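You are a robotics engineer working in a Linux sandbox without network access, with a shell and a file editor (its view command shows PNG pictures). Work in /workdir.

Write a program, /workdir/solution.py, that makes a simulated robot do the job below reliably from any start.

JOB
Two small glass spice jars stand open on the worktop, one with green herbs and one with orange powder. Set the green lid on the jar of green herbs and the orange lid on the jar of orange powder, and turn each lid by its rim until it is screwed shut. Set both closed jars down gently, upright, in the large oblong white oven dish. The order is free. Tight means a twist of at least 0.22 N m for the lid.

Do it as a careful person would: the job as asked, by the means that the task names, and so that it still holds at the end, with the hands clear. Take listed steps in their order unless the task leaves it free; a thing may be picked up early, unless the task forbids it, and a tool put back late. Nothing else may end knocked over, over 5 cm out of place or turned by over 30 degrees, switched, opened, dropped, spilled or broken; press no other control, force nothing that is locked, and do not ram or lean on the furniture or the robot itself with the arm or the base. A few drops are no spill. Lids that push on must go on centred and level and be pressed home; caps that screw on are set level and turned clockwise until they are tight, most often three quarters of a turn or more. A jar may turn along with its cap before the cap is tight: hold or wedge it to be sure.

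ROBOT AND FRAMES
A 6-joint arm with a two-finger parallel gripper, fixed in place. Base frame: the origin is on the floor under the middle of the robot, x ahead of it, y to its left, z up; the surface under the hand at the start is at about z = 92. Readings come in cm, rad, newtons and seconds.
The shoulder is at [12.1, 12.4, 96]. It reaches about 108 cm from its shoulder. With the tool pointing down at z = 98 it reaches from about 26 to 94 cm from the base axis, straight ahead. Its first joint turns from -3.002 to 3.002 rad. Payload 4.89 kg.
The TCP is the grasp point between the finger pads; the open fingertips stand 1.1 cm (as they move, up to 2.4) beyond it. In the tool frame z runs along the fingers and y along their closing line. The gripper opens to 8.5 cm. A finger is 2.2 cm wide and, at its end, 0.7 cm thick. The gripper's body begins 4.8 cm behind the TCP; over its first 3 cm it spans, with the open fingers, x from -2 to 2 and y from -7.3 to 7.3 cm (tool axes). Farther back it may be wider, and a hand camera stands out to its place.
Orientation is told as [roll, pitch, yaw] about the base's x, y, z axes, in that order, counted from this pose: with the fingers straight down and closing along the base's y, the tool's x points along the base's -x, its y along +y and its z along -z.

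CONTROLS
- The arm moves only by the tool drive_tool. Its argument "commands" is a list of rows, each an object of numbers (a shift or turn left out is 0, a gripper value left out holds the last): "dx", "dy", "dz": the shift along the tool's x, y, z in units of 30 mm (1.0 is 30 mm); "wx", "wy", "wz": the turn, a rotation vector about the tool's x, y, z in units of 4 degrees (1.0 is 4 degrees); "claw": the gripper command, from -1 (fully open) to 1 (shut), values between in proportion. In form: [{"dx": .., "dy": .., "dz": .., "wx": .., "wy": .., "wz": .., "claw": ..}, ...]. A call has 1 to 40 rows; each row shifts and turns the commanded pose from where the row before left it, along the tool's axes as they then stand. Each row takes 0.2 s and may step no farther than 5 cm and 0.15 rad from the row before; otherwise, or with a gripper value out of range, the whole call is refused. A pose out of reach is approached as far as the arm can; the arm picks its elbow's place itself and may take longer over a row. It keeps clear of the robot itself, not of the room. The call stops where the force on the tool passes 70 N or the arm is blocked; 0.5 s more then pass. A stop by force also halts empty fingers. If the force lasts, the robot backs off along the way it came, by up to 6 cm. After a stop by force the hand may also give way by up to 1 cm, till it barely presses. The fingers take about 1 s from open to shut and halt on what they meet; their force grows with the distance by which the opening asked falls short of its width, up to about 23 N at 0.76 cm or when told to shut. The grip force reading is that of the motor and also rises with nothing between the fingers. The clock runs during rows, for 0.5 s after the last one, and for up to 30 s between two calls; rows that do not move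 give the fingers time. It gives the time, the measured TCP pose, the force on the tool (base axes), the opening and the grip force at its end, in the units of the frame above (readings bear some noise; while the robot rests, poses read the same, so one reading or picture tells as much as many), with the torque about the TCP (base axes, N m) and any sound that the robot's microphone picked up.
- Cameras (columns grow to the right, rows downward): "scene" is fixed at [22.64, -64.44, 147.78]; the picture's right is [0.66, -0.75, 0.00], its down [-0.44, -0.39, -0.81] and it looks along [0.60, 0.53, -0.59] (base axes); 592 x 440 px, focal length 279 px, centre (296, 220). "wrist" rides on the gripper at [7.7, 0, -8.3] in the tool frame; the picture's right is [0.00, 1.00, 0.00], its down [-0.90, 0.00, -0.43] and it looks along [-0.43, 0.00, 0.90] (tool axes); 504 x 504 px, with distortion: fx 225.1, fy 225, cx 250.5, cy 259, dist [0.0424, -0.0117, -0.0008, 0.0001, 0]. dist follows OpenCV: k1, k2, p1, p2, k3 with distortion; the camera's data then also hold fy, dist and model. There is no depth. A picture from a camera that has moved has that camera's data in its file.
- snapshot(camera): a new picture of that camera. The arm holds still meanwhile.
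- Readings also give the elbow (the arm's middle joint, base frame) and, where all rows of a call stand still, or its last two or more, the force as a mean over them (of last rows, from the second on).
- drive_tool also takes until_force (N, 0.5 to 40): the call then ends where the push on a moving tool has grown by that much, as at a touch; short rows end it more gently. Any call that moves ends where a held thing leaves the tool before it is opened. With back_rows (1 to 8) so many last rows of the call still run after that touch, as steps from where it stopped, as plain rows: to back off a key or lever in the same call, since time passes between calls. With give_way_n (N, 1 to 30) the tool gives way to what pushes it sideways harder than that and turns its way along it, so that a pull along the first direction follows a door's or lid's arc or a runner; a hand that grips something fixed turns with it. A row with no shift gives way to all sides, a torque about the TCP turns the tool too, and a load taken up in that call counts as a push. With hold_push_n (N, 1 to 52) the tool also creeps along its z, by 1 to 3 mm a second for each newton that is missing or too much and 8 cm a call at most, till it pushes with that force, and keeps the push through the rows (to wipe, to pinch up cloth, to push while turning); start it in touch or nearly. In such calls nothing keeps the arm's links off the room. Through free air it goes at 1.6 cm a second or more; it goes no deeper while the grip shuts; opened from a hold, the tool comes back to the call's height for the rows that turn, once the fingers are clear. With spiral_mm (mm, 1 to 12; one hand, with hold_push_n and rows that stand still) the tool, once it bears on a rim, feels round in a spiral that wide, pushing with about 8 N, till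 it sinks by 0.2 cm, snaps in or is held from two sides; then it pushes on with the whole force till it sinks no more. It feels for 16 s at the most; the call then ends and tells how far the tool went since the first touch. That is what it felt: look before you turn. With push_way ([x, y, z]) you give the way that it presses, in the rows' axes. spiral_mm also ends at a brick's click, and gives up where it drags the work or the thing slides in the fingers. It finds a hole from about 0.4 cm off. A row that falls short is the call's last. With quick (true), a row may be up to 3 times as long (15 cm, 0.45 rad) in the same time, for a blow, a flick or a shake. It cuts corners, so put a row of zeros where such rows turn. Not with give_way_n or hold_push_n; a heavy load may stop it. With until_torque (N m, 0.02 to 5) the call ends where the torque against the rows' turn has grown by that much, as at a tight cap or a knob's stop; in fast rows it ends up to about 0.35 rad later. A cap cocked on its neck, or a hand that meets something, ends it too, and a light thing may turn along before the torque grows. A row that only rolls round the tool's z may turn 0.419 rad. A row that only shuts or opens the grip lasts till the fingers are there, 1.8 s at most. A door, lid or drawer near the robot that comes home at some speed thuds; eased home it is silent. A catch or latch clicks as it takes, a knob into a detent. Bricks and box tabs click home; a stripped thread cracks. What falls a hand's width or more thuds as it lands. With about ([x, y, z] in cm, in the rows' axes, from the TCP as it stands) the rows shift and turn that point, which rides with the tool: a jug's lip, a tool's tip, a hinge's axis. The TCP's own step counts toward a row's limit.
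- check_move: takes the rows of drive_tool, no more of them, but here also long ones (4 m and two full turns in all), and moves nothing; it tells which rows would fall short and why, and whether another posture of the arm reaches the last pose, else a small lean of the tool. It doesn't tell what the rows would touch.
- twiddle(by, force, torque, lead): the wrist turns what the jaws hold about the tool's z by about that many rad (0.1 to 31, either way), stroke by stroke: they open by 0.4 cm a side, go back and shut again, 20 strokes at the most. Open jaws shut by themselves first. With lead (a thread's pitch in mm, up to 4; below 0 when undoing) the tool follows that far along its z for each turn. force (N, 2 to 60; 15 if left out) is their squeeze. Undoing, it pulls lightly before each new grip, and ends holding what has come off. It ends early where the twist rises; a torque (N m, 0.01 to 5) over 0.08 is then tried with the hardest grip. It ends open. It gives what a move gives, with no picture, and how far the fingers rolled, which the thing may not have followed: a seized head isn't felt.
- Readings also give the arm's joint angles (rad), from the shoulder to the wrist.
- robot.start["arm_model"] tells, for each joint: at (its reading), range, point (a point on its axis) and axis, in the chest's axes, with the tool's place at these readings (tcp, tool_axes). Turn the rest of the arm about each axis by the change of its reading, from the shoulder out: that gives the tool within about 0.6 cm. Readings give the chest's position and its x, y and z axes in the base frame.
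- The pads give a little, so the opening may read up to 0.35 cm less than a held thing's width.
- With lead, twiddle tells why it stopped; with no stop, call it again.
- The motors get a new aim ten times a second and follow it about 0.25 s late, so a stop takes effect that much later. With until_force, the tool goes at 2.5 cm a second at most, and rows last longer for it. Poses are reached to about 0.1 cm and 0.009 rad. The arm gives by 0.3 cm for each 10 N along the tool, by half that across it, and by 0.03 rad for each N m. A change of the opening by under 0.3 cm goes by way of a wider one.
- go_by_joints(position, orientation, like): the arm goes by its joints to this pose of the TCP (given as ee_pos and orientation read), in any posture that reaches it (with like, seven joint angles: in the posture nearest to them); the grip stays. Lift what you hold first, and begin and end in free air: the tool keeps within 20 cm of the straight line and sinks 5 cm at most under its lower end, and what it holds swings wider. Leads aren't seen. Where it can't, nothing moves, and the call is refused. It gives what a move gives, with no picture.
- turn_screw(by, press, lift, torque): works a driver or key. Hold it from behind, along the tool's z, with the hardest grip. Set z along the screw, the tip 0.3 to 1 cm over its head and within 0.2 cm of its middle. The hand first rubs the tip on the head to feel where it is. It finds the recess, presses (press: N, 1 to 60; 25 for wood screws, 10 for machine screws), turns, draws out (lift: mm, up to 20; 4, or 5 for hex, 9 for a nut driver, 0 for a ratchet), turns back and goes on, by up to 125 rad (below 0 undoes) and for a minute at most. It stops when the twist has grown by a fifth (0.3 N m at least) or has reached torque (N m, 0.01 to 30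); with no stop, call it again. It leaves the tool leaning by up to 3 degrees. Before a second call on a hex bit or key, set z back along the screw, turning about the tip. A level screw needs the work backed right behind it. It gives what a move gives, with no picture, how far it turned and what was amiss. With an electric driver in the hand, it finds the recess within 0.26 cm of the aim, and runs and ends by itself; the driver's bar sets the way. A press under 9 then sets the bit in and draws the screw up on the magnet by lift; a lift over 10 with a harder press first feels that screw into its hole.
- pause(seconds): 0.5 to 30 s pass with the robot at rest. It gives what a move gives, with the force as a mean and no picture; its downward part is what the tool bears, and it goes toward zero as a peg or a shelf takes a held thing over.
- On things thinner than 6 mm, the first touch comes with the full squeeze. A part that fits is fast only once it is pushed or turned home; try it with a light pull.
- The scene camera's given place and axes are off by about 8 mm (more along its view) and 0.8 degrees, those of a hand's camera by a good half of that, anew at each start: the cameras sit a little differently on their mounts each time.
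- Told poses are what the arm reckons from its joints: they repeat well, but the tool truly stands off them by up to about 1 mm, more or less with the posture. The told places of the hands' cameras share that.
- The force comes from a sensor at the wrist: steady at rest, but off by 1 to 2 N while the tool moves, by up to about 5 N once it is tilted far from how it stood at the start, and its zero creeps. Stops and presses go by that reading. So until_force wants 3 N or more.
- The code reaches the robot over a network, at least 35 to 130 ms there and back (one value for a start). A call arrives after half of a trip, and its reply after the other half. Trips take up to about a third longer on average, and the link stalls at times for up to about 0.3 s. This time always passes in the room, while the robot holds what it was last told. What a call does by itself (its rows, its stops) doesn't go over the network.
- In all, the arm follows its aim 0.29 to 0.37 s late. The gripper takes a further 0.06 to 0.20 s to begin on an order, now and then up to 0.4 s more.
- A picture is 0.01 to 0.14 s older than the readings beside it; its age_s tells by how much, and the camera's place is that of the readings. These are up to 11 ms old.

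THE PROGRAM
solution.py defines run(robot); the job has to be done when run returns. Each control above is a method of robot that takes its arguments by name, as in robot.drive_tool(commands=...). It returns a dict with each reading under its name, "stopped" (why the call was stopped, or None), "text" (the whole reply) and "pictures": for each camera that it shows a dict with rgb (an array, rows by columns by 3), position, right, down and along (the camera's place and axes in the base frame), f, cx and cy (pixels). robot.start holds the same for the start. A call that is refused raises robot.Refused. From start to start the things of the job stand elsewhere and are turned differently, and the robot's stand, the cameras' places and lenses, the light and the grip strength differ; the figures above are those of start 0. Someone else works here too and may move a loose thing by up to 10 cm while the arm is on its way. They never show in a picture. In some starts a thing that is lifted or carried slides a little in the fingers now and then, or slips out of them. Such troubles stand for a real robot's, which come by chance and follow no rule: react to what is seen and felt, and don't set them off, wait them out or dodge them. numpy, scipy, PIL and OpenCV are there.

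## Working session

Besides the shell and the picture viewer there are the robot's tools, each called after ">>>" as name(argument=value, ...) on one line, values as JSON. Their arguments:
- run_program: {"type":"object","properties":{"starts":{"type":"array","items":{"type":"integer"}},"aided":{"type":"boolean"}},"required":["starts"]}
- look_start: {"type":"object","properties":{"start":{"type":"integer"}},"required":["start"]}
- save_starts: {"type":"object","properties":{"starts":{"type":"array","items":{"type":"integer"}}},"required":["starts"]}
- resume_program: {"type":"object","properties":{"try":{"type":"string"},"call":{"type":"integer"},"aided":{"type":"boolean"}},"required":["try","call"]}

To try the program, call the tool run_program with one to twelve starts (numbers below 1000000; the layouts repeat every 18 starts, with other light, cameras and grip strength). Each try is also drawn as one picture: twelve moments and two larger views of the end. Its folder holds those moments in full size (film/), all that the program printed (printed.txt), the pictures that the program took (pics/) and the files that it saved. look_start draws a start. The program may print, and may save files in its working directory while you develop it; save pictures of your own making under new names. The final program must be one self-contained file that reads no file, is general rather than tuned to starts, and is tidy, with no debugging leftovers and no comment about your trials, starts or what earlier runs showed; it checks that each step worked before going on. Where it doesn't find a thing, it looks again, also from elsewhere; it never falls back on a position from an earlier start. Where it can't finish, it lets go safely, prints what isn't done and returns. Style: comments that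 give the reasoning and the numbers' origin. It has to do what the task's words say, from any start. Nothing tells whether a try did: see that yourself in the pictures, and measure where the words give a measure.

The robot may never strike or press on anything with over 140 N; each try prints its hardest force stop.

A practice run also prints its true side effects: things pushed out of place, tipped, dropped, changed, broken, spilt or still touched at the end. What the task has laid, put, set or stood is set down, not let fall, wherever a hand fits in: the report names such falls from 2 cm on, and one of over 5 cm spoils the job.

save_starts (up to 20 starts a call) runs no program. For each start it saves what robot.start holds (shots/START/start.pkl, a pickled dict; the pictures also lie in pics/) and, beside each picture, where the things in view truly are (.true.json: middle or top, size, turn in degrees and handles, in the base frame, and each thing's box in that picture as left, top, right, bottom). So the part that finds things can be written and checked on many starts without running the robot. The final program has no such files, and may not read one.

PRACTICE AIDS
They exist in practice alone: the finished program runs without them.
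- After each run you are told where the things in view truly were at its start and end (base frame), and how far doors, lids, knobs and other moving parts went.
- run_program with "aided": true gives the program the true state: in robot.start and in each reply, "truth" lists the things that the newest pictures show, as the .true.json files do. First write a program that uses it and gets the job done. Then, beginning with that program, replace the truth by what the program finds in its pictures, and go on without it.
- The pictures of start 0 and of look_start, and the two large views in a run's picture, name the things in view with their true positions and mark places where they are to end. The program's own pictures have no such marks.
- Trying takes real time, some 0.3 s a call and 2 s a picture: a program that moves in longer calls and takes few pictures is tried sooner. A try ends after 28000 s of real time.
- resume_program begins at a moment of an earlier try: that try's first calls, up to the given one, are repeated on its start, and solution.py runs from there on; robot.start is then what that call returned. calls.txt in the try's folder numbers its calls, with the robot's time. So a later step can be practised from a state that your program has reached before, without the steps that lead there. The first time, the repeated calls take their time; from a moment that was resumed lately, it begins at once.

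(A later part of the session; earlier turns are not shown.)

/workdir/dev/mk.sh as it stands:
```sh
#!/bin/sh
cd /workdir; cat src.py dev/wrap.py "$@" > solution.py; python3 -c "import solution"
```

```bash
cd /workdir && grep -v "snap\|rim \[\|fit_lid\|weigh\|locate" runs/086_start57/log.txt | cut -c1-170 | grep -v "^ *#[0-9]* [1-4] t.*op 6\.[67]" | sed -n 1,110p
```

```text
 STATE 0
 #1 2 t 837.9 57.24 -55.17 107.25 o 0.0 0.007 1.897 F 0.0 0.0 -0.2 M 0.01 -0.02 -0.01 op 0.0 21.8 j6 -2.897 
 > set_upright <jar of green herbs [ 57.04 -54.53  94.67] ax[ 0.32 -0.95  0.  ]>
  > search <jar of green herbs [ 57.04 -54.53  94.67] ax[ 0.32 -0.95  0.  ]>
   #4 7 t 843.0 57.06 -54.6 118.03 o 0.0 -0.002 1.107 F 0.1 -0.4 -0.2 M 0.06 -0.01 0.0 op 6.73 0.1 j6 -2.107 
   #6 18 t 847.5 57.07 -54.58 118.0 o -0.002 0.003 -1.002 F -0.1 -0.3 -0.1 M 0.05 -0.03 0.01 op 6.73 0.2 j6 0.003 
   #8 18 t 851.9 57.07 -54.55 118.04 o 0.0 0.0 -3.102 F -0.1 -0.4 -0.2 M 0.05 -0.02 0.02 op 6.73 0.1 j6 2.101 
  > make_room <jar of green herbs [ 61.7  -53.36  94.75] ax[ 0.35 -0.94  0.  ]>
   = plan_grasp <jar of green herbs [ 61.7  -53.36  94.75] ax[ 0.35 -0.94  0.  ]> -> P([ 61.8  -53.61  96.01] y-1.22 l-0.26)
   > roll_aside <jar of green herbs [ 61.7  -53.36  94.75] ax[ 0.35 -0.94  0.  ]>
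    #10 1 t 854.2 57.07 -54.55 118.05 o 0.0 0.0 -3.1 F -0.1 -0.7 -0.3 M 0.11 -0.03 0.01 op 2.48 0.2 j6 2.101 
    #11 3 t 855.5 62.4 -53.03 118.01 o 0.003 -0.002 -2.789 F -0.2 -0.1 -0.4 M 0.03 -0.05 0.01 op 2.48 0.0 j6 1.862  s 61.9 -53.2 94.8 -162.0 90
    #12 33 until_f=6.00 t 862.8 62.39 -53.05 101.55 o 0.0 0.0 -2.782 F 0.4 -0.5 -0.1 M 0.09 0.04 0.01 op 2.48 0.0 j6 1.854  s 61.9 -53.2 94.8 -162.0 90
    #13 23 until_f=4.00 t 867.2 62.35 -53.04 99.18 o 0.0 -0.002 -2.791 F 0.4 0.0 0.2 M 0.01 0.05 0.01 op 2.48 0.0 j6 1.862 STOP19: force on tool  s 62.2 -53.1 94.7 -161.0
    #14 17 t 871.3 58.05 -54.67 98.99 o 0.0 0.0 -2.791 F 0.1 -0.6 -0.4 M 0.11 0.02 0.01 op 2.48 0.1 j6 1.803  s 60.1 -53.9 94.7 -162.0 90
    #15 3 t 872.6 58.01 -54.63 107.16 o 0.0 -0.002 -2.791 F -0.2 -0.4 -0.2 M 0.07 -0.04 0.0 op 2.48 0.0 j6 1.803  s 60.1 -53.9 94.7 -162.0 90
   < roll_aside True
   > search <jar of green herbs [ 61.7  -53.36  94.75] ax[ 0.35 -0.94  0.  ]>
    #16 3 t 874.1 58.02 -54.67 118.06 o 0.002 0.0 -2.791 F 0.3 -0.4 -0.3 M 0.07 0.03 -0.01 op 2.48 0.0 j6 1.803  s 60.1 -53.9 94.7 -162.0 90
    #17 3 t 875.4 61.76 -53.33 117.98 o -0.005 0.0 -3.038 F 0.0 0.0 0.0 M -0.01 -0.01 0.01 op 2.48 0.0 j6 2.1  s 60.1 -53.9 94.7 -162.0 90
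    #19 18 t 879.9 61.76 -53.37 117.96 o -0.003 0.002 -0.935 F -0.3 -0.4 -0.2 M 0.05 -0.07 0.01 op 2.48 0.1 j6 -0.002  s 60.1 -53.9 94.7 -162.0 90
    #21 18 t 884.3 61.75 -53.37 117.97 o -0.002 0.0 1.162 F 0.0 -0.3 0.0 M 0.06 -0.02 0.01 op 2.48 0.0 j6 -2.101  s 60.1 -53.9 94.7 -162.0 90
   = plan_grasp <jar of green herbs [ 60.12 -53.98  94.75] ax[ 0.29 -0.96  0.  ]> -> P([ 60.2  -54.23  96.01] y1.87 l0.26)
   > roll_aside <jar of green herbs [ 60.12 -53.98  94.75] ax[ 0.29 -0.96  0.  ]>
    #23 34 t 892.6 60.81 -53.81 117.95 o 0.0 -0.001 -2.843 F 0.2 0.0 0.1 M 0.01 0.02 0.01 op 2.48 0.0 j6 1.892  s 60.1 -53.9 94.7 -162.0 90
    #24 33 until_f=6.00 t 900.0 60.82 -53.78 101.84 o 0.0 -0.001 -2.842 F -0.2 0.2 0.2 M -0.02 -0.05 0.01 op 2.48 0.1 j6 1.89  s 60.1 -53.9 94.7 -162.0 90
    #25 25 until_f=4.00 t 904.7 60.86 -53.79 99.18 o 0.0 -0.001 -2.842 F -0.2 -0.2 1.0 M 0.05 -0.06 0.0 op 2.48 0.1 j6 1.892 STOP21: force on tool  s 60.1 -53.9 94.7 -162
    #26 17 t 908.8 56.45 -55.08 99.16 o 0.004 0.002 -2.848 F -0.3 -0.8 4.7 M 0.09 -0.07 0.01 op 2.48 0.0 j6 1.838  s 57.9 -54.6 94.7 -162.0 90
    #27 3 t 910.1 56.47 -55.08 106.99 o 0.002 0.0 -2.848 F -0.1 -0.3 0.0 M 0.06 -0.01 -0.01 op 2.48 0.0 j6 1.84  s 57.6 -54.7 94.8 -162.0 90
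   < roll_aside True
   > search <jar of green herbs [ 60.12 -53.98  94.75] ax[ 0.29 -0.96  0.  ]>
    #28 3 t 911.4 56.39 -55.15 117.97 o -0.004 0.003 -2.848 F 0.4 0.1 -0.7 M 0.01 0.04 0.0 op 2.48 0.1 j6 1.836  s 57.6 -54.7 94.8 -162.0 90
    #29 2 t 912.5 60.18 -53.98 118.07 o -0.004 -0.005 -3.058 F -0.4 0.2 -0.6 M -0.01 -0.07 0.0 op 2.48 0.0 j6 2.1  s 57.6 -54.7 94.8 -162.0 90
    #31 18 t 917.0 60.19 -54.03 118.02 o 0.005 -0.006 -0.958 F 0.0 0.0 0.0 M 0.01 -0.02 0.0 op 2.48 0.1 j6 -0.002  s 57.6 -54.7 94.8 -162.0 90
    #33 18 t 921.4 60.17 -54.02 118.02 o 0.0 0.0 1.14 F 0.0 0.2 -0.1 M -0.02 -0.01 0.0 op 2.48 0.1 j6 -2.098  s 57.6 -54.7 94.8 -162.0 90
   = plan_grasp <jar of green herbs [ 57.53 -54.83  94.75] ax[ 0.31 -0.95  0.  ]> -> P([ 57.72 -55.4   96.05] y1.89 l0.00)
  > fetch <jar of green herbs [ 57.53 -54.83  94.75] ax[ 0.31 -0.95  0.  ]>
   > pick <jar of green herbs [ 57.53 -54.83  94.75] ax[ 0.31 -0.95  0.  ]>
    = plan_grasp <jar of green herbs [ 57.53 -54.83  94.75] ax[ 0.31 -0.95  0.  ]> -> P([ 57.72 -55.4   96.05] y1.89 l0.00)
    > find <jar of green herbs [ 57.53 -54.83  94.75] ax[ 0.31 -0.95  0.  ]> 1.89
     #36 7 t 925.6 56.53 -51.98 118.06 o 0.0 -0.003 1.89 F -0.1 -0.2 0.2 M 0.03 -0.03 0.01 op 6.73 0.0 j6 -2.876  s 57.6 -54.7 94.8 -162.0 90
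     = pinpoint V10 <jar of green herbs [ 57.53 -54.83  94.75] ax[ 0.31 -0.95  0.  ]> -> [[ 58.89 -58.87  94.75],True]
    = plan_grasp <jar of green herbs [ 57.56 -54.78  94.75] ax[ 0.31 -0.95  0.  ]> -> P([ 57.74 -55.35  96.05] y1.89 l0.00)
    #40 14 until_f=6.00 t 931.6 57.74 -55.32 100.44 o -0.003 -0.002 1.879 F 0.2 -0.4 0.1 M 0.06 0.01 0.01 op 6.73 0.0 j6 -2.878  s 57.6 -54.7 94.8 -162.0 90
    #41 9 until_f=6.00 t 934.1 57.79 -55.37 96.09 o -0.004 -0.002 1.889 F -0.1 -0.3 0.2 M 0.05 -0.03 0.0 op 6.73 0.2 j6 -2.887  s 57.6 -54.7 94.8 -162.0 90
    #51 1 t 946.8 57.71 -55.38 96.11 o -0.002 0.005 1.888 F -0.1 0.0 0.1 M 0.0 0.0 0.01 op 4.29 26.5 j6 -2.885  s 57.5 -54.7 94.7 -162.0 90
      #52 3 t 948.1 57.81 -55.39 98.63 o 0.004 -0.005 1.888 F 0.0 -0.2 -1.7 M 0.02 -0.02 -0.01 op 4.29 27.1 j6 -2.883  s 57.6 -54.7 97.3 -163.0 91
      #53 2 t 949.2 57.7 -55.29 98.01 o 0.002 0.005 1.882 F -0.4 0.2 -1.4 M -0.04 -0.08 0.02 op 4.29 26.6 j6 -2.878  s 57.5 -54.7 96.6 -162.0 90
      #54 4 t 950.7 57.71 -55.27 98.01 o 0.002 0.005 1.882 F 0.2 0.2 -1.3 M -0.03 0.01 0.01 op 4.29 26.6 j6 -2.878  s 57.5 -54.6 96.6 -162.0 90
    = bears_jar 0.03 True -> True
   < pick True
   > put a16
    = plan_put a16 -> P([ 56.39 -32.88  95.51] y-0.20 l0.00)
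    #55 3 t 952.8 57.73 -55.33 104.05 o -0.002 0.002 1.882 F 0.8 -0.5 -1.5 M 0.07 0.1 -0.01 op 4.29 26.8 j6 -2.88  s 57.5 -54.7 102.7 -163.0 90
    #56 18 t 957.1 56.36 -32.89 104.03 o 0.0 -0.005 -0.192 F -0.1 0.0 -0.9 M 0.02 -0.02 0.01 op 4.22 26.0 j6 -0.613  s 57.0 -33.0 102.6 79.0 90
    #57 13 until_f=6.00 t 960.4 56.39 -32.9 98.08 o 0.0 0.006 -0.199 F 0.0 0.0 -1.4 M 0.01 0.01 0.01 op 4.22 26.0 j6 -0.602  s 57.0 -33.0 96.6 79.0 90
    #58 40 until_f=4.00 t 964.9 56.41 -32.86 95.56 o 0.001 -0.002 -0.199 F 0.0 -0.2 -0.3 M 0.03 0.02 0.01 op 4.22 26.3 j6 -0.604 STOP20: force on tool  s 57.1 -33.0 94.1 
    #59 34 until_f=4.00 t 966.1 56.41 -32.86 95.56 o 0.001 -0.002 -0.199 F 0.4 0.1 0.1 M -0.03 0.03 0.0 op 4.22 26.0 j6 -0.604 STOP4: force on tool c s 57.1 -33.0 94.1 78
  > make_room <jar of green herbs [ 57.02 -32.98  94.15] ax[-0.98  0.2  -0.  ]>
   = plan_grasp <jar of green herbs [ 57.02 -32.98  94.15] ax[-0.98  0.2  -0.  ]> -> P([ 55.53 -32.68  95.07] y-0.20 l-0.79)
  > fetch <jar of green herbs [ 57.02 -32.98  94.15] ax[-0.98  0.2  -0.  ]>
   > pick <jar of green herbs [ 57.02 -32.98  94.15] ax[-0.98  0.2  -0.  ]>
    = plan_grasp <jar of green herbs [ 57.02 -32.98  94.15] ax[-0.98  0.2  -0.  ]> -> P([ 55.53 -32.68  95.07] y-0.20 l-0.79)
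    > find <jar of green herbs [ 57.02 -32.98  94.15] ax[-0.98  0.2  -0.  ]> -0.20
     = pinpoint V11 <jar of green herbs [ 57.02 -32.98  94.15] ax[-0.98  0.2  -0.  ]> -> [[ 52.5  -32.42  94.15],True]
    = plan_grasp <jar of green herbs [ 56.72 -33.27  94.15] ax[-0.98  0.2  -0.  ]> -> P([ 55.23 -32.97  95.07] y-0.20 l-0.79)
    #65 7 t 973.4 55.22 -32.9 107.24 o 0.002 -0.789 -0.203 F 0.4 -1.0 0.7 M 0.19 0.09 0.16 op 6.67 0.0 j6 -0.674  s 57.0 -33.4 94.2 79.0 90 l 52.6 -32.5 94.2 -101.0 90
    #66 15 until_f=6.00 t 977.1 55.21 -32.92 99.74 o 0.005 -0.787 -0.204 F -0.1 -1.4 0.9 M 0.22 0.07 0.22 op 6.67 0.1 j6 -0.674  s 57.0 -33.4 94.2 79.0 90 l 52.6 -32.5 94
    #67 10 until_f=6.00 t 979.8 55.26 -32.89 95.08 o 0.003 -0.787 -0.204 F -0.3 -1.4 1.2 M 0.22 0.07 0.21 op 6.67 0.0 j6 -0.674  s 57.0 -33.4 94.2 79.0 90 l 52.6 -32.5 94
    #77 1 t 992.7 55.25 -33.07 95.16 o 0.005 -0.787 -0.196 F -0.2 -1.5 1.2 M 0.22 0.07 0.2 op 4.19 26.6 j6 -0.686  s 57.0 -33.4 94.1 78.0 90 l 52.6 -32.5 94.1 -101.0 90
      #78 3 t 994.0 55.22 -32.94 97.62 o -0.007 -0.787 -0.197 F -0.6 -1.5 -0.5 M 0.22 0.03 0.22 op 4.19 26.5 j6 -0.675  s 56.9 -33.3 96.6 78.0 90 l 52.6 -32.4 96.6 -102.0
      #79 2 t 995.1 55.23 -32.94 97.12 o 0.006 -0.785 -0.206 F -0.3 -1.2 -0.2 M 0.2 0.1 0.19 op 4.19 26.6 j6 -0.674  s 56.9 -33.3 96.1 78.0 90 l 52.6 -32.4 96.0 -102.0 90
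      #80 4 t 996.6 55.24 -32.94 97.08 o 0.006 -0.785 -0.206 F -0.4 -1.4 -0.4 M 0.22 0.07 0.22 op 4.19 26.4 j6 -0.674  s 57.0 -33.3 96.0 78.0 90 l 52.6 -32.4 96.0 -102.0 
    = bears_jar -0.69 True -> True
   < pick True
   > put a16
    = plan_put a16 -> P([ 57.99 -33.2   98.67] y-0.20 l0.79)
    #81 2 t 998.1 55.23 -32.94 101.17 o 0.005 -0.784 -0.206 F -0.3 -1.0 -0.8 M 0.17 0.02 0.17 op 4.19 26.2 j6 -0.674  s 56.9 -33.3 100.1 78.0 90 l 52.6 -32.4 100.1 -102.0
    #82 14 t 1001.6 57.98 -33.24 101.21 o -0.012 0.784 -0.201 F -0.2 1.7 -2.2 M -0.21 0.03 0.1 op 4.19 26.3 j6 -0.337  s 57.0 -33.0 99.4 121.0 1 l 57.0 -33.0 103.9 -98.0 
    #83 40 until_f=4.00 t 1006.2 58.07 -33.25 98.78 o 0.002 0.787 -0.201 F -0.5 2.0 -0.5 M -0.21 0.0 0.11 op 4.19 26.3 j6 -0.339 STOP20: force on tool  s 57.0 -33.0 97.0 
    #84 35 until_f=4.00 t 1007.4 58.07 -33.25 98.78 o 0.002 0.787 -0.201 F -0.6 2.2 -0.1 M -0.22 0.0 0.14 op 4.19 26.7 j6 -0.339 STOP3: force on tool c s 57.0 -33.0 97.0 
    #86 5 t 1010.4 58.01 -33.25 105.91 o 0.0 0.782 -0.192 F -0.1 1.8 -0.9 M -0.2 0.06 0.09 op 6.77 0.2 j6 -0.346  s 57.0 -33.1 97.0 120.0 0 l 57.0 -33.1 101.5 -99.0 0
 > carry_to_dish <jar of green herbs [ 57.08 -33.05  97.2 ] ax[ 0. -0.  1.]> <bound method Job.dish_spots of <<run_path>.Job object at 0x7fe9e98d46e0>>
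  > pick <jar of green herbs [ 57.08 -33.05  97.2 ] ax[ 0. -0.  1.]>
   = plan_grasp <jar of green herbs [ 57.08 -33.05  97.2 ] ax[ 0. -0.  1.]> -> P([ 57.08 -33.05  99.1 ] y-0.19 l0.00)
   > find <jar of green herbs [ 57.08 -33.05  97.2 ] ax[ 0. -0.  1.]> -0.19
    #88 7 t 1013.7 64.34 -34.36 107.18 o 0.002 -0.002 -0.196 F -0.5 0.0 -0.1 M 0.01 -0.08 0.0 op 6.77 0.0 j6 -0.538 
    = pinpoint V12 <jar of green herbs [ 57.08 -33.05  97.2 ] ax[ 0. -0.  1.]> -> [[ 56.96 -32.93 101.5 ],True]
   = plan_grasp <jar of green herbs [ 56.96 -32.93  97.2 ] ax[ 0. -0.  1.]> -> P([ 56.96 -32.93  99.1 ] y-0.19 l0.00)
   #91 3 until_f=6.00 t 1016.4 56.93 -32.91 105.79 o 0.0 0.006 -0.195 F 0.5 -0.6 0.2 M 0.1 0.05 0.0 op 6.77 0.1 j6 -0.6  s 57.0 -33.1 97.0 120.0 0 l 57.0 -33.1 101.5 -99.
   = pinpoint V13 <jar of green herbs [ 56.96 -32.93  97.2 ] ax[ 0. -0.  1.]> -> [[ 56.78 -32.93 101.5 ],True]
   #93 14 until_f=6.00 t 1020.1 56.95 -32.94 99.05 o 0.004 -0.001 -0.196 F 0.1 0.4 0.3 M -0.05 0.01 0.01 op 6.77 0.0 j6 -0.604  s 57.0 -33.1 97.0 120.0 0 l 57.0 -33.1 101
   #103 1 t 1033.2 56.97 -32.89 99.13 o 0.003 0.004 -0.197 F -0.1 0.8 -0.1 M 0.05 -0.03 0.01 op 4.19 27.1 j6 -0.599  s 57.1 -32.9 97.0 121.0 0 l 57.1 -32.9 101.5 -98.0 0
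     #104 3 t 1034.5 56.96 -32.89 101.71 o 0.002 0.002 -0.188 F -0.3 0.2 -2.1 M -0.02 -0.06 -0.01 op 4.19 26.6 j6 -0.607  s 57.1 -32.9 99.6 121.0 1 l 57.1 -32.9 104.1 -97
     #105 3 t 1035.8 56.95 -33.02 101.1 o 0.004 -0.007 -0.197 F 0.1 0.3 -1.6 M -0.04 0.0 0.0 op 4.19 26.4 j6 -0.602  s 57.1 -33.0 99.0 121.0 1 l 57.0 -33.0 103.4 -98.0 1
     #106 4 t 1037.3 56.96 -33.02 101.11 o 0.002 -0.007 -0.197 F -0.6 0.0 -1.6 M 0.0 -0.09 0.0 op 4.19 26.6 j6 -0.602  s 57.1 -33.0 99.0 121.0 1 l 57.0 -33.0 103.4 -98.0 
   = bears_jar -0.01 True -> True
  < pick True
  = plan_put a15 -> P([ 51.64 -56.67  99.73] y-0.48 l0.00)
  #107 3 t 1038.9 56.96 -32.94 107.57 o -0.005 -0.007 -0.197 F -0.4 -0.1 -1.6 M 0.02 -0.06 -0.01 op 4.19 26.5 j6 -0.599  s 57.1 -33.0 105.5 121.0 1 l 57.0 -32.9 109.9 -98
  #108 3 t 1040.2 55.73 -38.71 107.65 o 0.005 -0.005 -0.267 F 0.0 0.2 -1.6 M -0.04 0.0 0.0 op 4.19 26.5 j6 -0.613  s 55.8 -38.7 105.5 117.0 1 l 55.8 -38.7 110.0 -102.0 1
  > put a15
   = plan_put a15 -> P([ 51.73 -56.87  99.68] y-0.68 l0.00)
   #110 2 t 1041.8 55.71 -38.67 111.61 o -0.004 -0.007 -0.267 F -0.4 0.5 -1.8 M -0.07 -0.08 -0.01 op 4.19 26.4 j6 -0.609  s 55.8 -38.7 109.5 117.0 1 l 55.8 -38.6 113.9 -1
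   #111 8 t 1044.1 51.84 -56.44 111.67 o 0.0 0.003 -0.66 F -0.2 0.4 -1.8 M -0.06 -0.05 0.0 op 4.19 26.7 j6 -0.414  s 51.9 -56.5 109.5 94.0 1 l 52.0 -56.5 114.0 -124.0 1
   #112 20 until_f=6.00 t 1048.9 51.8 -56.9 102.13 o -0.002 0.003 -0.675 F 0.2 0.1 -1.5 M 0.0 0.02 0.01 op 4.19 26.7 j6 -0.401  s 51.9 -57.0 100.0 93.0 1 l 51.9 -56.9 104
   #113 40 until_f=4.00 t 1053.3 51.8 -56.95 99.71 o 0.0 0.003 -0.675 F -0.1 0.2 0.8 M -0.02 -0.05 0.0 op 4.19 26.4 j6 -0.401 STOP19: force on tool  s 51.9 -57.0 97.6 93.
   #114 34 until_f=4.00 t 1054.7 51.79 -56.95 99.71 o 0.0 0.003 -0.675 F -0.1 0.2 0.5 M -0.05 -0.08 -0.01 op 4.19 26.9 j6 -0.401 STOP4: force on tool c s 51.9 -57.0 97.6 
   #116 5 t 1057.7 51.78 -56.88 106.44 o -0.002 0.002 -0.684 F -0.2 0.1 -0.6 M 0.0 -0.05 0.0 op 6.77 0.1 j6 -0.393  s 51.8 -57.0 97.6 93.0 0 l 51.8 -57.0 102.1 -125.0 0
 STATE 116
```

View /workdir/runs/086_start57/film.png

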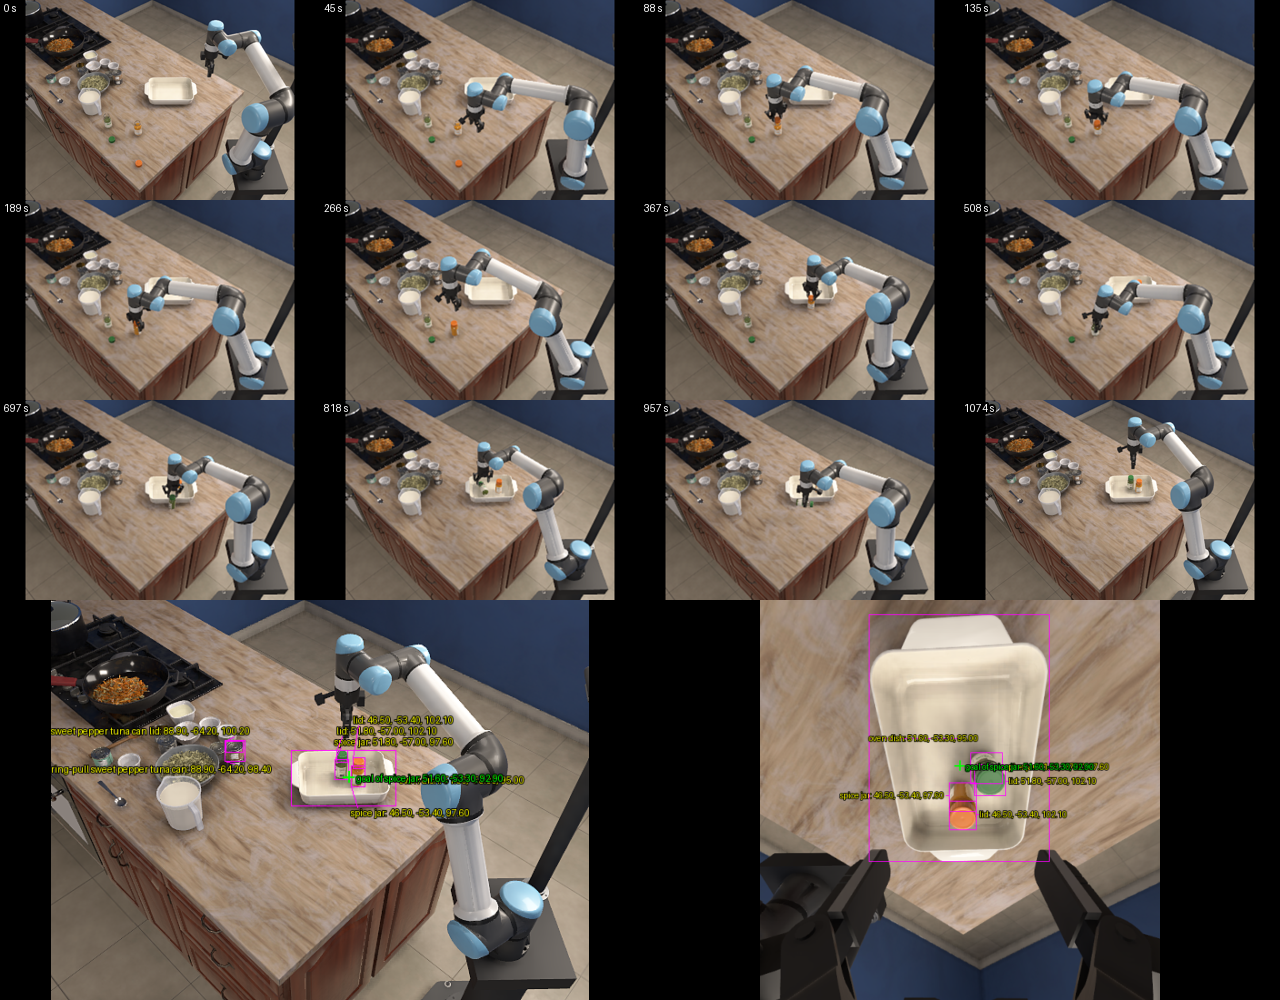

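```bash
cd /workdir && awk 'length > 100 {print FILENAME": "FNR}' src.py; sh dev/mk.sh
```

```text
(no output)
```

>>> run_program(starts=[300,301,302,303,304,305,306,307,308,309,310,311])

```text
start 300: the program ran to its end; ended at 476 s after 284 calls; force stops 0; side effects: none; picture: runs/087_start300/film.png
truly, at the start (base frame, cm): spice jar middle [79.6, -16.7, 97.0], turned -41.0 degrees; spice jar middle [65.3, -9.9, 97.0], turned 177.0 degrees; oven dish middle [63.9, -49.1, 95.0], turned 109.0 degrees
truly, at the end (base frame, cm): spice jar middle [62.4, -44.3, 97.6], turned 120.0 degrees; spice jar middle [65.5, -53.9, 97.6], turned -33.0 degrees; oven dish middle [63.9, -49.1, 95.0], turned 109.0 degrees; lid middle [65.5, -53.9, 102.1], turned 120.0 degrees; lid middle [62.4, -44.3, 102.1], turned -132.0 degrees; sweet pepper tuna can ring pull middle [91.6, -60.3, 100.4], turned to -0.0 degrees (shut 0.0, open 95.0); sweet pepper tuna can lid middle [92.4, -60.6, 100.2], turned -51.0 degrees; ring-pull sweet pepper tuna can middle [92.4, -60.6, 98.4], turned -51.0 degrees; ring-pull hot pepper tuna can middle [92.5, -60.7, 94.1], turned -47.0 degrees; unsalted corn tuna can ring pull middle [98.0, -64.5, 96.1], turned to -0.0 degrees (shut 0.0, open 95.0); unsalted corn tuna can lid middle [98.8, -64.8, 95.9], turned -49.0 degrees
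truly, parts that move: sweet pepper tuna can ring pull turns from 0 (shut) to 95 (open) degrees: -0 at the start, -0 to -0 on the way, -0 at the end; unsalted corn tuna can ring pull turns from 0 (shut) to 95 (open) degrees: -0 at the start, -0 to -0 on the way, -0 at the end
Trying again: the jar of orange powder has slid in the fingers.
The jar of orange powder is done.
The jar of green herbs is done.

start 301: the program ran to its end; ended at 791 s after 500 calls; force stops 0; side effects: none; picture: runs/087_start301/film.png
truly, at the start (base frame, cm): spice jar middle [84.7, -34.0, 97.0], turned 24.0 degrees; spice jar middle [76.6, -16.3, 97.0], turned 33.0 degrees; oven dish middle [53.2, -54.7, 95.0], turned -95.0 degrees; lid middle [68.6, -0.7, 92.9], turned -45.0 degrees
truly, at the end (base frame, cm): spice jar middle [52.0, -49.4, 97.6], turned 62.0 degrees; spice jar middle [51.5, -59.3, 97.6], turned -86.0 degrees; oven dish middle [51.9, -54.3, 95.0], turned -94.0 degrees; lid middle [52.0, -49.4, 102.1], turned 29.0 degrees; lid middle [51.5, -59.3, 102.1], turned -153.0 degrees; ring-pull sweet pepper tuna can middle [85.4, -67.7, 98.4], turned -51.0 degrees; ring-pull hot pepper tuna can middle [85.4, -67.8, 94.1], turned -47.0 degrees
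truly, parts that move: sweet pepper tuna can ring pull turns from 0 (shut) to 95 (open) degrees: -0 at the start, -0 to -0 on the way, -0 at the end; unsalted corn tuna can ring pull turns from 0 (shut) to 95 (open) degrees: -0 at the start, -0 to -0 on the way, -0 at the end
Trying again: the jar of green herbs has slid in the fingers.
Trying again: the jar of green herbs slipped out of the fingers.
The jar of orange powder is done.
The jar of green herbs is done.

start 302: the program ran to its end; ended at 748 s after 466 calls; force stops 0; side effects: none; picture: runs/087_start302/film.png
truly, at the start (base frame, cm): spice jar middle [85.0, -22.3, 97.0], turned -150.0 degrees; spice jar middle [72.1, -8.5, 97.0], turned 64.0 degrees; oven dish middle [64.2, -43.8, 95.0], turned -80.0 degrees
truly, at the end (base frame, cm): spice jar middle [61.9, -38.8, 97.6], turned -163.0 degrees; spice jar middle [64.0, -48.7, 97.6], turned -10.0 degrees; oven dish middle [63.0, -43.7, 95.0], turned -79.0 degrees; lid middle [64.0, -48.7, 102.1], turned -106.0 degrees; lid middle [61.9, -38.8, 102.1], turned -31.0 degrees; sweet pepper tuna can ring pull middle [84.5, -60.3, 100.4], turned to -0.0 degrees (shut 0.0, open 95.0); sweet pepper tuna can lid middle [85.4, -60.6, 100.2], turned -51.0 degrees; ring-pull sweet pepper tuna can middle [85.4, -60.6, 98.4], turned -51.0 degrees; ring-pull hot pepper tuna can middle [85.4, -60.7, 94.1], turned -47.0 degrees; unsalted corn tuna can lid middle [91.8, -64.8, 95.9], turned -49.0 degrees; measuring jug middle [98.4, -33.2, 98.3], turned -51.0 degrees; ring-pull unsalted corn tuna can middle [91.8, -64.8, 94.1], turned -49.0 degrees
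truly, parts that move: sweet pepper tuna can ring pull turns from 0 (shut) to 95 (open) degrees: -0 at the start, -0 to -0 on the way, -0 at the end
Trying again: the jar of green herbs slipped out of the fingers.
The jar of orange powder is done.
The jar of green herbs is done.

start 303: the program ran to its end; ended at 429 s after 256 calls; force stops 0; side effects: none; picture: runs/087_start303/film.png
truly, at the start (base frame, cm): spice jar middle [84.8, -26.2, 97.0], turned 125.0 degrees; spice jar middle [74.1, -22.6, 97.0], turned 90.0 degrees; oven dish middle [57.5, -47.0, 95.0], turned 5.0 degrees; lid middle [68.6, -0.7, 92.9], turned -45.0 degrees; lid middle [84.9, -16.9, 92.9], turned -45.0 degrees
truly, at the end (base frame, cm): spice jar middle [62.4, -46.7, 97.6], turned -119.0 degrees; spice jar middle [52.5, -47.4, 97.6], turned -134.0 degrees; oven dish middle [57.5, -47.0, 95.0], turned 5.0 degrees; lid middle [62.4, -46.7, 102.1], turned 75.0 degrees; lid middle [52.5, -47.4, 102.1], turned 96.0 degrees; ring-pull hot pepper tuna can middle [85.4, -67.8, 94.1], turned -47.0 degrees
truly, parts that move: sweet pepper tuna can ring pull turns from 0 (shut) to 95 (open) degrees: -0 at the start, -0 to -0 on the way, -0 at the end
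The jar of orange powder is done.
The jar of green herbs is done.

start 304: the program ran to its end; ended at 454 s after 281 calls; force stops 0; side effects: none; picture: runs/087_start304/film.png
truly, at the start (base frame, cm): spice jar middle [91.5, -21.6, 97.0], turned 110.0 degrees; spice jar middle [75.2, -17.3, 97.0], turned -129.0 degrees; oven dish middle [54.4, -38.4, 95.0], turned -54.0 degrees; lid middle [72.1, 2.8, 92.9], turned -45.0 degrees
truly, at the end (base frame, cm): spice jar middle [57.2, -42.2, 97.6], turned -100.0 degrees; spice jar middle [51.3, -34.4, 97.6], turned 11.0 degrees; oven dish middle [54.4, -38.4, 95.0], turned -54.0 degrees; lid middle [51.3, -34.4, 102.1], turned 100.0 degrees; lid middle [57.2, -42.2, 102.1], turned 125.0 degrees
truly, parts that move: sweet pepper tuna can ring pull turns from 0 (shut) to 95 (open) degrees: -0 at the start, -0 to -0 on the way, -0 at the end; cutlery drawer slides from 0 (shut) to 400 (open) mm: 0 at the start, 0 to 0 on the way, 0 at the end; towel drawer slides from 0 (shut) to 400 (open) mm: 0 at the start, 0 to 0 on the way, 0 at the end
The jar of orange powder is done.
The jar of green herbs is done.

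start 305: the program ran to its end; ended at 401 s after 233 calls; force stops 0; side effects: none; picture: runs/087_start305/film.png
truly, at the start (base frame, cm): spice jar middle [82.0, -20.0, 97.0], turned -179.0 degrees; spice jar middle [77.6, -11.6, 97.0], turned 99.0 degrees; oven dish middle [54.2, -44.8, 95.0], turned -88.0 degrees; lid middle [72.1, 9.9, 92.9], turned -45.0 degrees; lid middle [88.4, -6.3, 92.9], turned -45.0 degrees
truly, at the end (base frame, cm): spice jar middle [53.8, -40.1, 97.6], turned -59.0 degrees; spice jar middle [54.1, -49.9, 97.6], turned -125.0 degrees; oven dish middle [54.2, -44.8, 95.0], turned -88.0 degrees; lid middle [53.8, -40.1, 102.1], turned 43.0 degrees; lid middle [54.1, -49.9, 102.1], turned 108.0 degrees; sweet pepper tuna can ring pull middle [88.1, -56.8, 100.4], turned to -0.0 degrees (shut 0.0, open 95.0); sweet pepper tuna can lid middle [88.9, -57.1, 100.2], turned -51.0 degrees; ring-pull sweet pepper tuna can middle [88.9, -57.1, 98.4], turned -51.0 degrees; ring-pull hot pepper tuna can middle [88.9, -57.1, 94.1], turned -47.0 degrees
truly, parts that move: sweet pepper tuna can ring pull turns from 0 (shut) to 95 (open) degrees: -0 at the start, -0 to -0 on the way, -0 at the end; unsalted corn tuna can ring pull turns from 0 (shut) to 95 (open) degrees: -0 at the start, -0 to -0 on the way, -0 at the end
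The jar of orange powder is done.
The jar of green herbs is done.

start 306: the program ran to its end; ended at 1133 s after 652 calls; force stops 0; side effects: none; picture: runs/087_start306/film.png
truly, at the start (base frame, cm): spice jar middle [81.4, -14.1, 97.0], turned -74.0 degrees; spice jar middle [75.0, -2.4, 97.0], turned -159.0 degrees; oven dish middle [64.3, -43.6, 95.0], turned 147.0 degrees
truly, at the end (base frame, cm): spice jar middle [57.6, -43.2, 97.6], turned -117.0 degrees; spice jar middle [66.2, -48.1, 97.6], turned 18.0 degrees; oven dish middle [62.0, -45.7, 95.0], turned 150.0 degrees; lid middle [66.2, -48.1, 102.1], turned 142.0 degrees; lid middle [57.6, -43.2, 102.1], turned -96.0 degrees; sweet pepper tuna can lid middle [92.4, -60.7, 100.2], turned -51.0 degrees; ring-pull sweet pepper tuna can middle [92.4, -60.7, 98.4], turned -51.0 degrees; ring-pull hot pepper tuna can middle [92.4, -60.7, 94.1], turned -47.0 degrees
truly, parts that move: sweet pepper tuna can ring pull turns from 0 (shut) to 95 (open) degrees: -0 at the start, -0 to -0 on the way, -0 at the end
The jar of orange powder is done.
The jar of green herbs is NOT DONE: its lid was not felt to take 0.22 N m.

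start 307: the program ran to its end; ended at 1245 s after 692 calls; force stops 0; side effects: none; picture: runs/087_start307/film.png
truly, at the start (base frame, cm): spice jar middle [88.3, -22.8, 97.0], turned 125.0 degrees; spice jar middle [61.7, -10.9, 97.0], turned 20.0 degrees; oven dish middle [49.2, -27.5, 95.0], turned 156.0 degrees; lid middle [72.1, 2.9, 92.9], turned -45.0 degrees
truly, at the end (base frame, cm): spice jar middle [51.9, -31.6, 97.6], turned 46.0 degrees; spice jar middle [42.5, -27.8, 97.6], turned -143.0 degrees; oven dish middle [47.3, -29.9, 95.0], turned 158.0 degrees; lid middle [42.5, -27.8, 102.1], turned 164.0 degrees; lid middle [51.9, -31.6, 102.1], turned 15.0 degrees
truly, parts that move: sweet pepper tuna can ring pull turns from 0 (shut) to 95 (open) degrees: -0 at the start, -0 to -0 on the way, -0 at the end
Trying again: the jar of orange powder has fallen over.
Trying again: the jar of green herbs slipped out of the fingers.
The jar of orange powder is done.
The jar of green herbs is done.

start 308: the program ran to its end; ended at 478 s after 293 calls; force stops 0; side effects: none; picture: runs/087_start308/film.png
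truly, at the start (base frame, cm): spice jar middle [84.5, -17.0, 97.0], turned 89.0 degrees; spice jar middle [56.4, -5.4, 97.0], turned -127.0 degrees; oven dish middle [52.1, -35.4, 95.0], turned -93.0 degrees
truly, at the end (base frame, cm): spice jar middle [52.2, -30.4, 97.6], turned -116.0 degrees; spice jar middle [51.7, -40.6, 97.6], turned 20.0 degrees; oven dish middle [52.1, -35.4, 95.0], turned -93.0 degrees; lid middle [51.7, -40.6, 102.1], turned 109.0 degrees; lid middle [52.2, -30.4, 102.1], turned 69.0 degrees; sweet pepper tuna can lid middle [81.8, -57.1, 100.2], turned -51.0 degrees; ring-pull sweet pepper tuna can middle [81.8, -57.1, 98.4], turned -51.0 degrees; ring-pull hot pepper tuna can middle [81.8, -57.2, 94.1], turned -47.0 degrees
truly, parts that move: sweet pepper tuna can ring pull turns from 0 (shut) to 95 (open) degrees: -0 at the start, -0 to -0 on the way, -0 at the end; unsalted corn tuna can ring pull turns from 0 (shut) to 95 (open) degrees: -0 at the start, -0 to -0 on the way, -0 at the end; cutlery drawer slides from 0 (shut) to 400 (open) mm: 0 at the start, 0 to 0 on the way, 0 at the end; towel drawer slides from 0 (shut) to 400 (open) mm: 0 at the start, 0 to 0 on the way, 0 at the end
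The jar of orange powder is done.
The jar of green herbs is done.

start 309: the program ran to its end; ended at 413 s after 249 calls; force stops 0; side effects: none; picture: runs/087_start309/film.png
truly, at the start (base frame, cm): spice jar middle [91.6, -24.2, 97.0], turned -151.0 degrees; spice jar middle [73.1, -18.5, 97.0], turned -172.0 degrees; oven dish middle [52.2, -51.0, 95.0], turned -1.0 degrees
truly, at the end (base frame, cm): spice jar middle [57.1, -51.1, 97.6], turned -33.0 degrees; spice jar middle [47.2, -51.0, 97.6], turned -46.0 degrees; oven dish middle [52.2, -51.0, 95.0], turned -1.0 degrees; lid middle [47.2, -51.0, 102.1], turned 87.0 degrees; lid middle [57.1, -51.1, 102.1], turned -171.0 degrees; sweet pepper tuna can ring pull middle [88.1, -63.9, 100.4], turned to -0.0 degrees (shut 0.0, open 95.0); sweet pepper tuna can lid middle [88.9, -64.2, 100.2], turned -51.0 degrees; ring-pull sweet pepper tuna can middle [88.9, -64.2, 98.4], turned -51.0 degrees
truly, parts that move: sweet pepper tuna can ring pull turns from 0 (shut) to 95 (open) degrees: -0 at the start, -0 to -0 on the way, -0 at the end; cutlery drawer slides from 0 (shut) to 400 (open) mm: 0 at the start, 0 to 0 on the way, 0 at the end; unsalted corn tuna can ring pull turns from 0 (shut) to 95 (open) degrees: -0 at the start, -0 to -0 on the way, -0 at the end
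The jar of orange powder is done.
The jar of green herbs is done.

start 310: the program ran to its end; ended at 1208 s after 715 calls; force stops 0; side effects: none; picture: runs/087_start310/film.png
truly, at the start (base frame, cm): spice jar middle [70.4, -18.4, 97.0], turned -140.0 degrees; spice jar middle [68.2, -5.1, 97.0], turned -79.0 degrees; oven dish middle [55.4, -29.9, 95.0], turned -33.0 degrees; lid middle [65.0, 9.9, 92.9], turned -45.0 degrees
truly, at the end (base frame, cm): spice jar middle [59.6, -32.7, 97.6], turned -136.0 degrees; spice jar middle [51.1, -27.2, 97.6], turned -51.0 degrees; oven dish middle [55.4, -29.9, 95.0], turned -33.0 degrees; lid middle [59.6, -32.7, 102.1], turned -52.0 degrees; lid middle [51.1, -27.2, 102.1], turned 25.0 degrees; sweet pepper tuna can lid middle [81.8, -57.1, 100.2], turned -51.0 degrees; ring-pull sweet pepper tuna can middle [81.8, -57.1, 98.4], turned -51.0 degrees; measuring jug middle [94.9, -29.6, 98.3], turned -51.0 degrees
truly, parts that move: sweet pepper tuna can ring pull turns from 0 (shut) to 95 (open) degrees: -0 at the start, -0 to -0 on the way, -0 at the end; unsalted corn tuna can ring pull turns from 0 (shut) to 95 (open) degrees: -0 at the start, -0 to -0 on the way, -0 at the end; cutlery drawer slides from 0 (shut) to 400 (open) mm: 0 at the start, 0 to 0 on the way, 0 at the end; towel drawer slides from 0 (shut) to 400 (open) mm: 0 at the start, 0 to 0 on the way, 0 at the end
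Trying again: the orange lid slipped out of the fingers.
Trying again: the jar of orange powder has slid in the fingers.
The jar of orange powder is done.
The jar of green herbs is done.

start 311: the program ran to its end; ended at 856 s after 488 calls; force stops 0; side effects: none; picture: runs/087_start311/film.png
truly, at the start (base frame, cm): spice jar middle [78.8, -10.1, 97.0], turned -63.0 degrees; spice jar middle [71.1, -3.9, 97.0], turned 119.0 degrees; oven dish middle [50.7, -21.4, 95.0], turned -165.0 degrees
truly, at the end (base frame, cm): spice jar middle [55.7, -22.6, 97.6], turned 65.0 degrees; spice jar middle [46.1, -25.7, 97.6], turned 114.0 degrees; oven dish middle [50.8, -24.2, 95.0], turned -162.0 degrees; lid middle [46.1, -25.7, 102.1], turned -47.0 degrees; lid middle [55.7, -22.6, 102.1], turned 57.0 degrees
truly, parts that move: sweet pepper tuna can ring pull turns from 0 (shut) to 95 (open) degrees: -0 at the start, -0 to -0 on the way, -0 at the end
The jar of orange powder is done.
The jar of green herbs is done.
```

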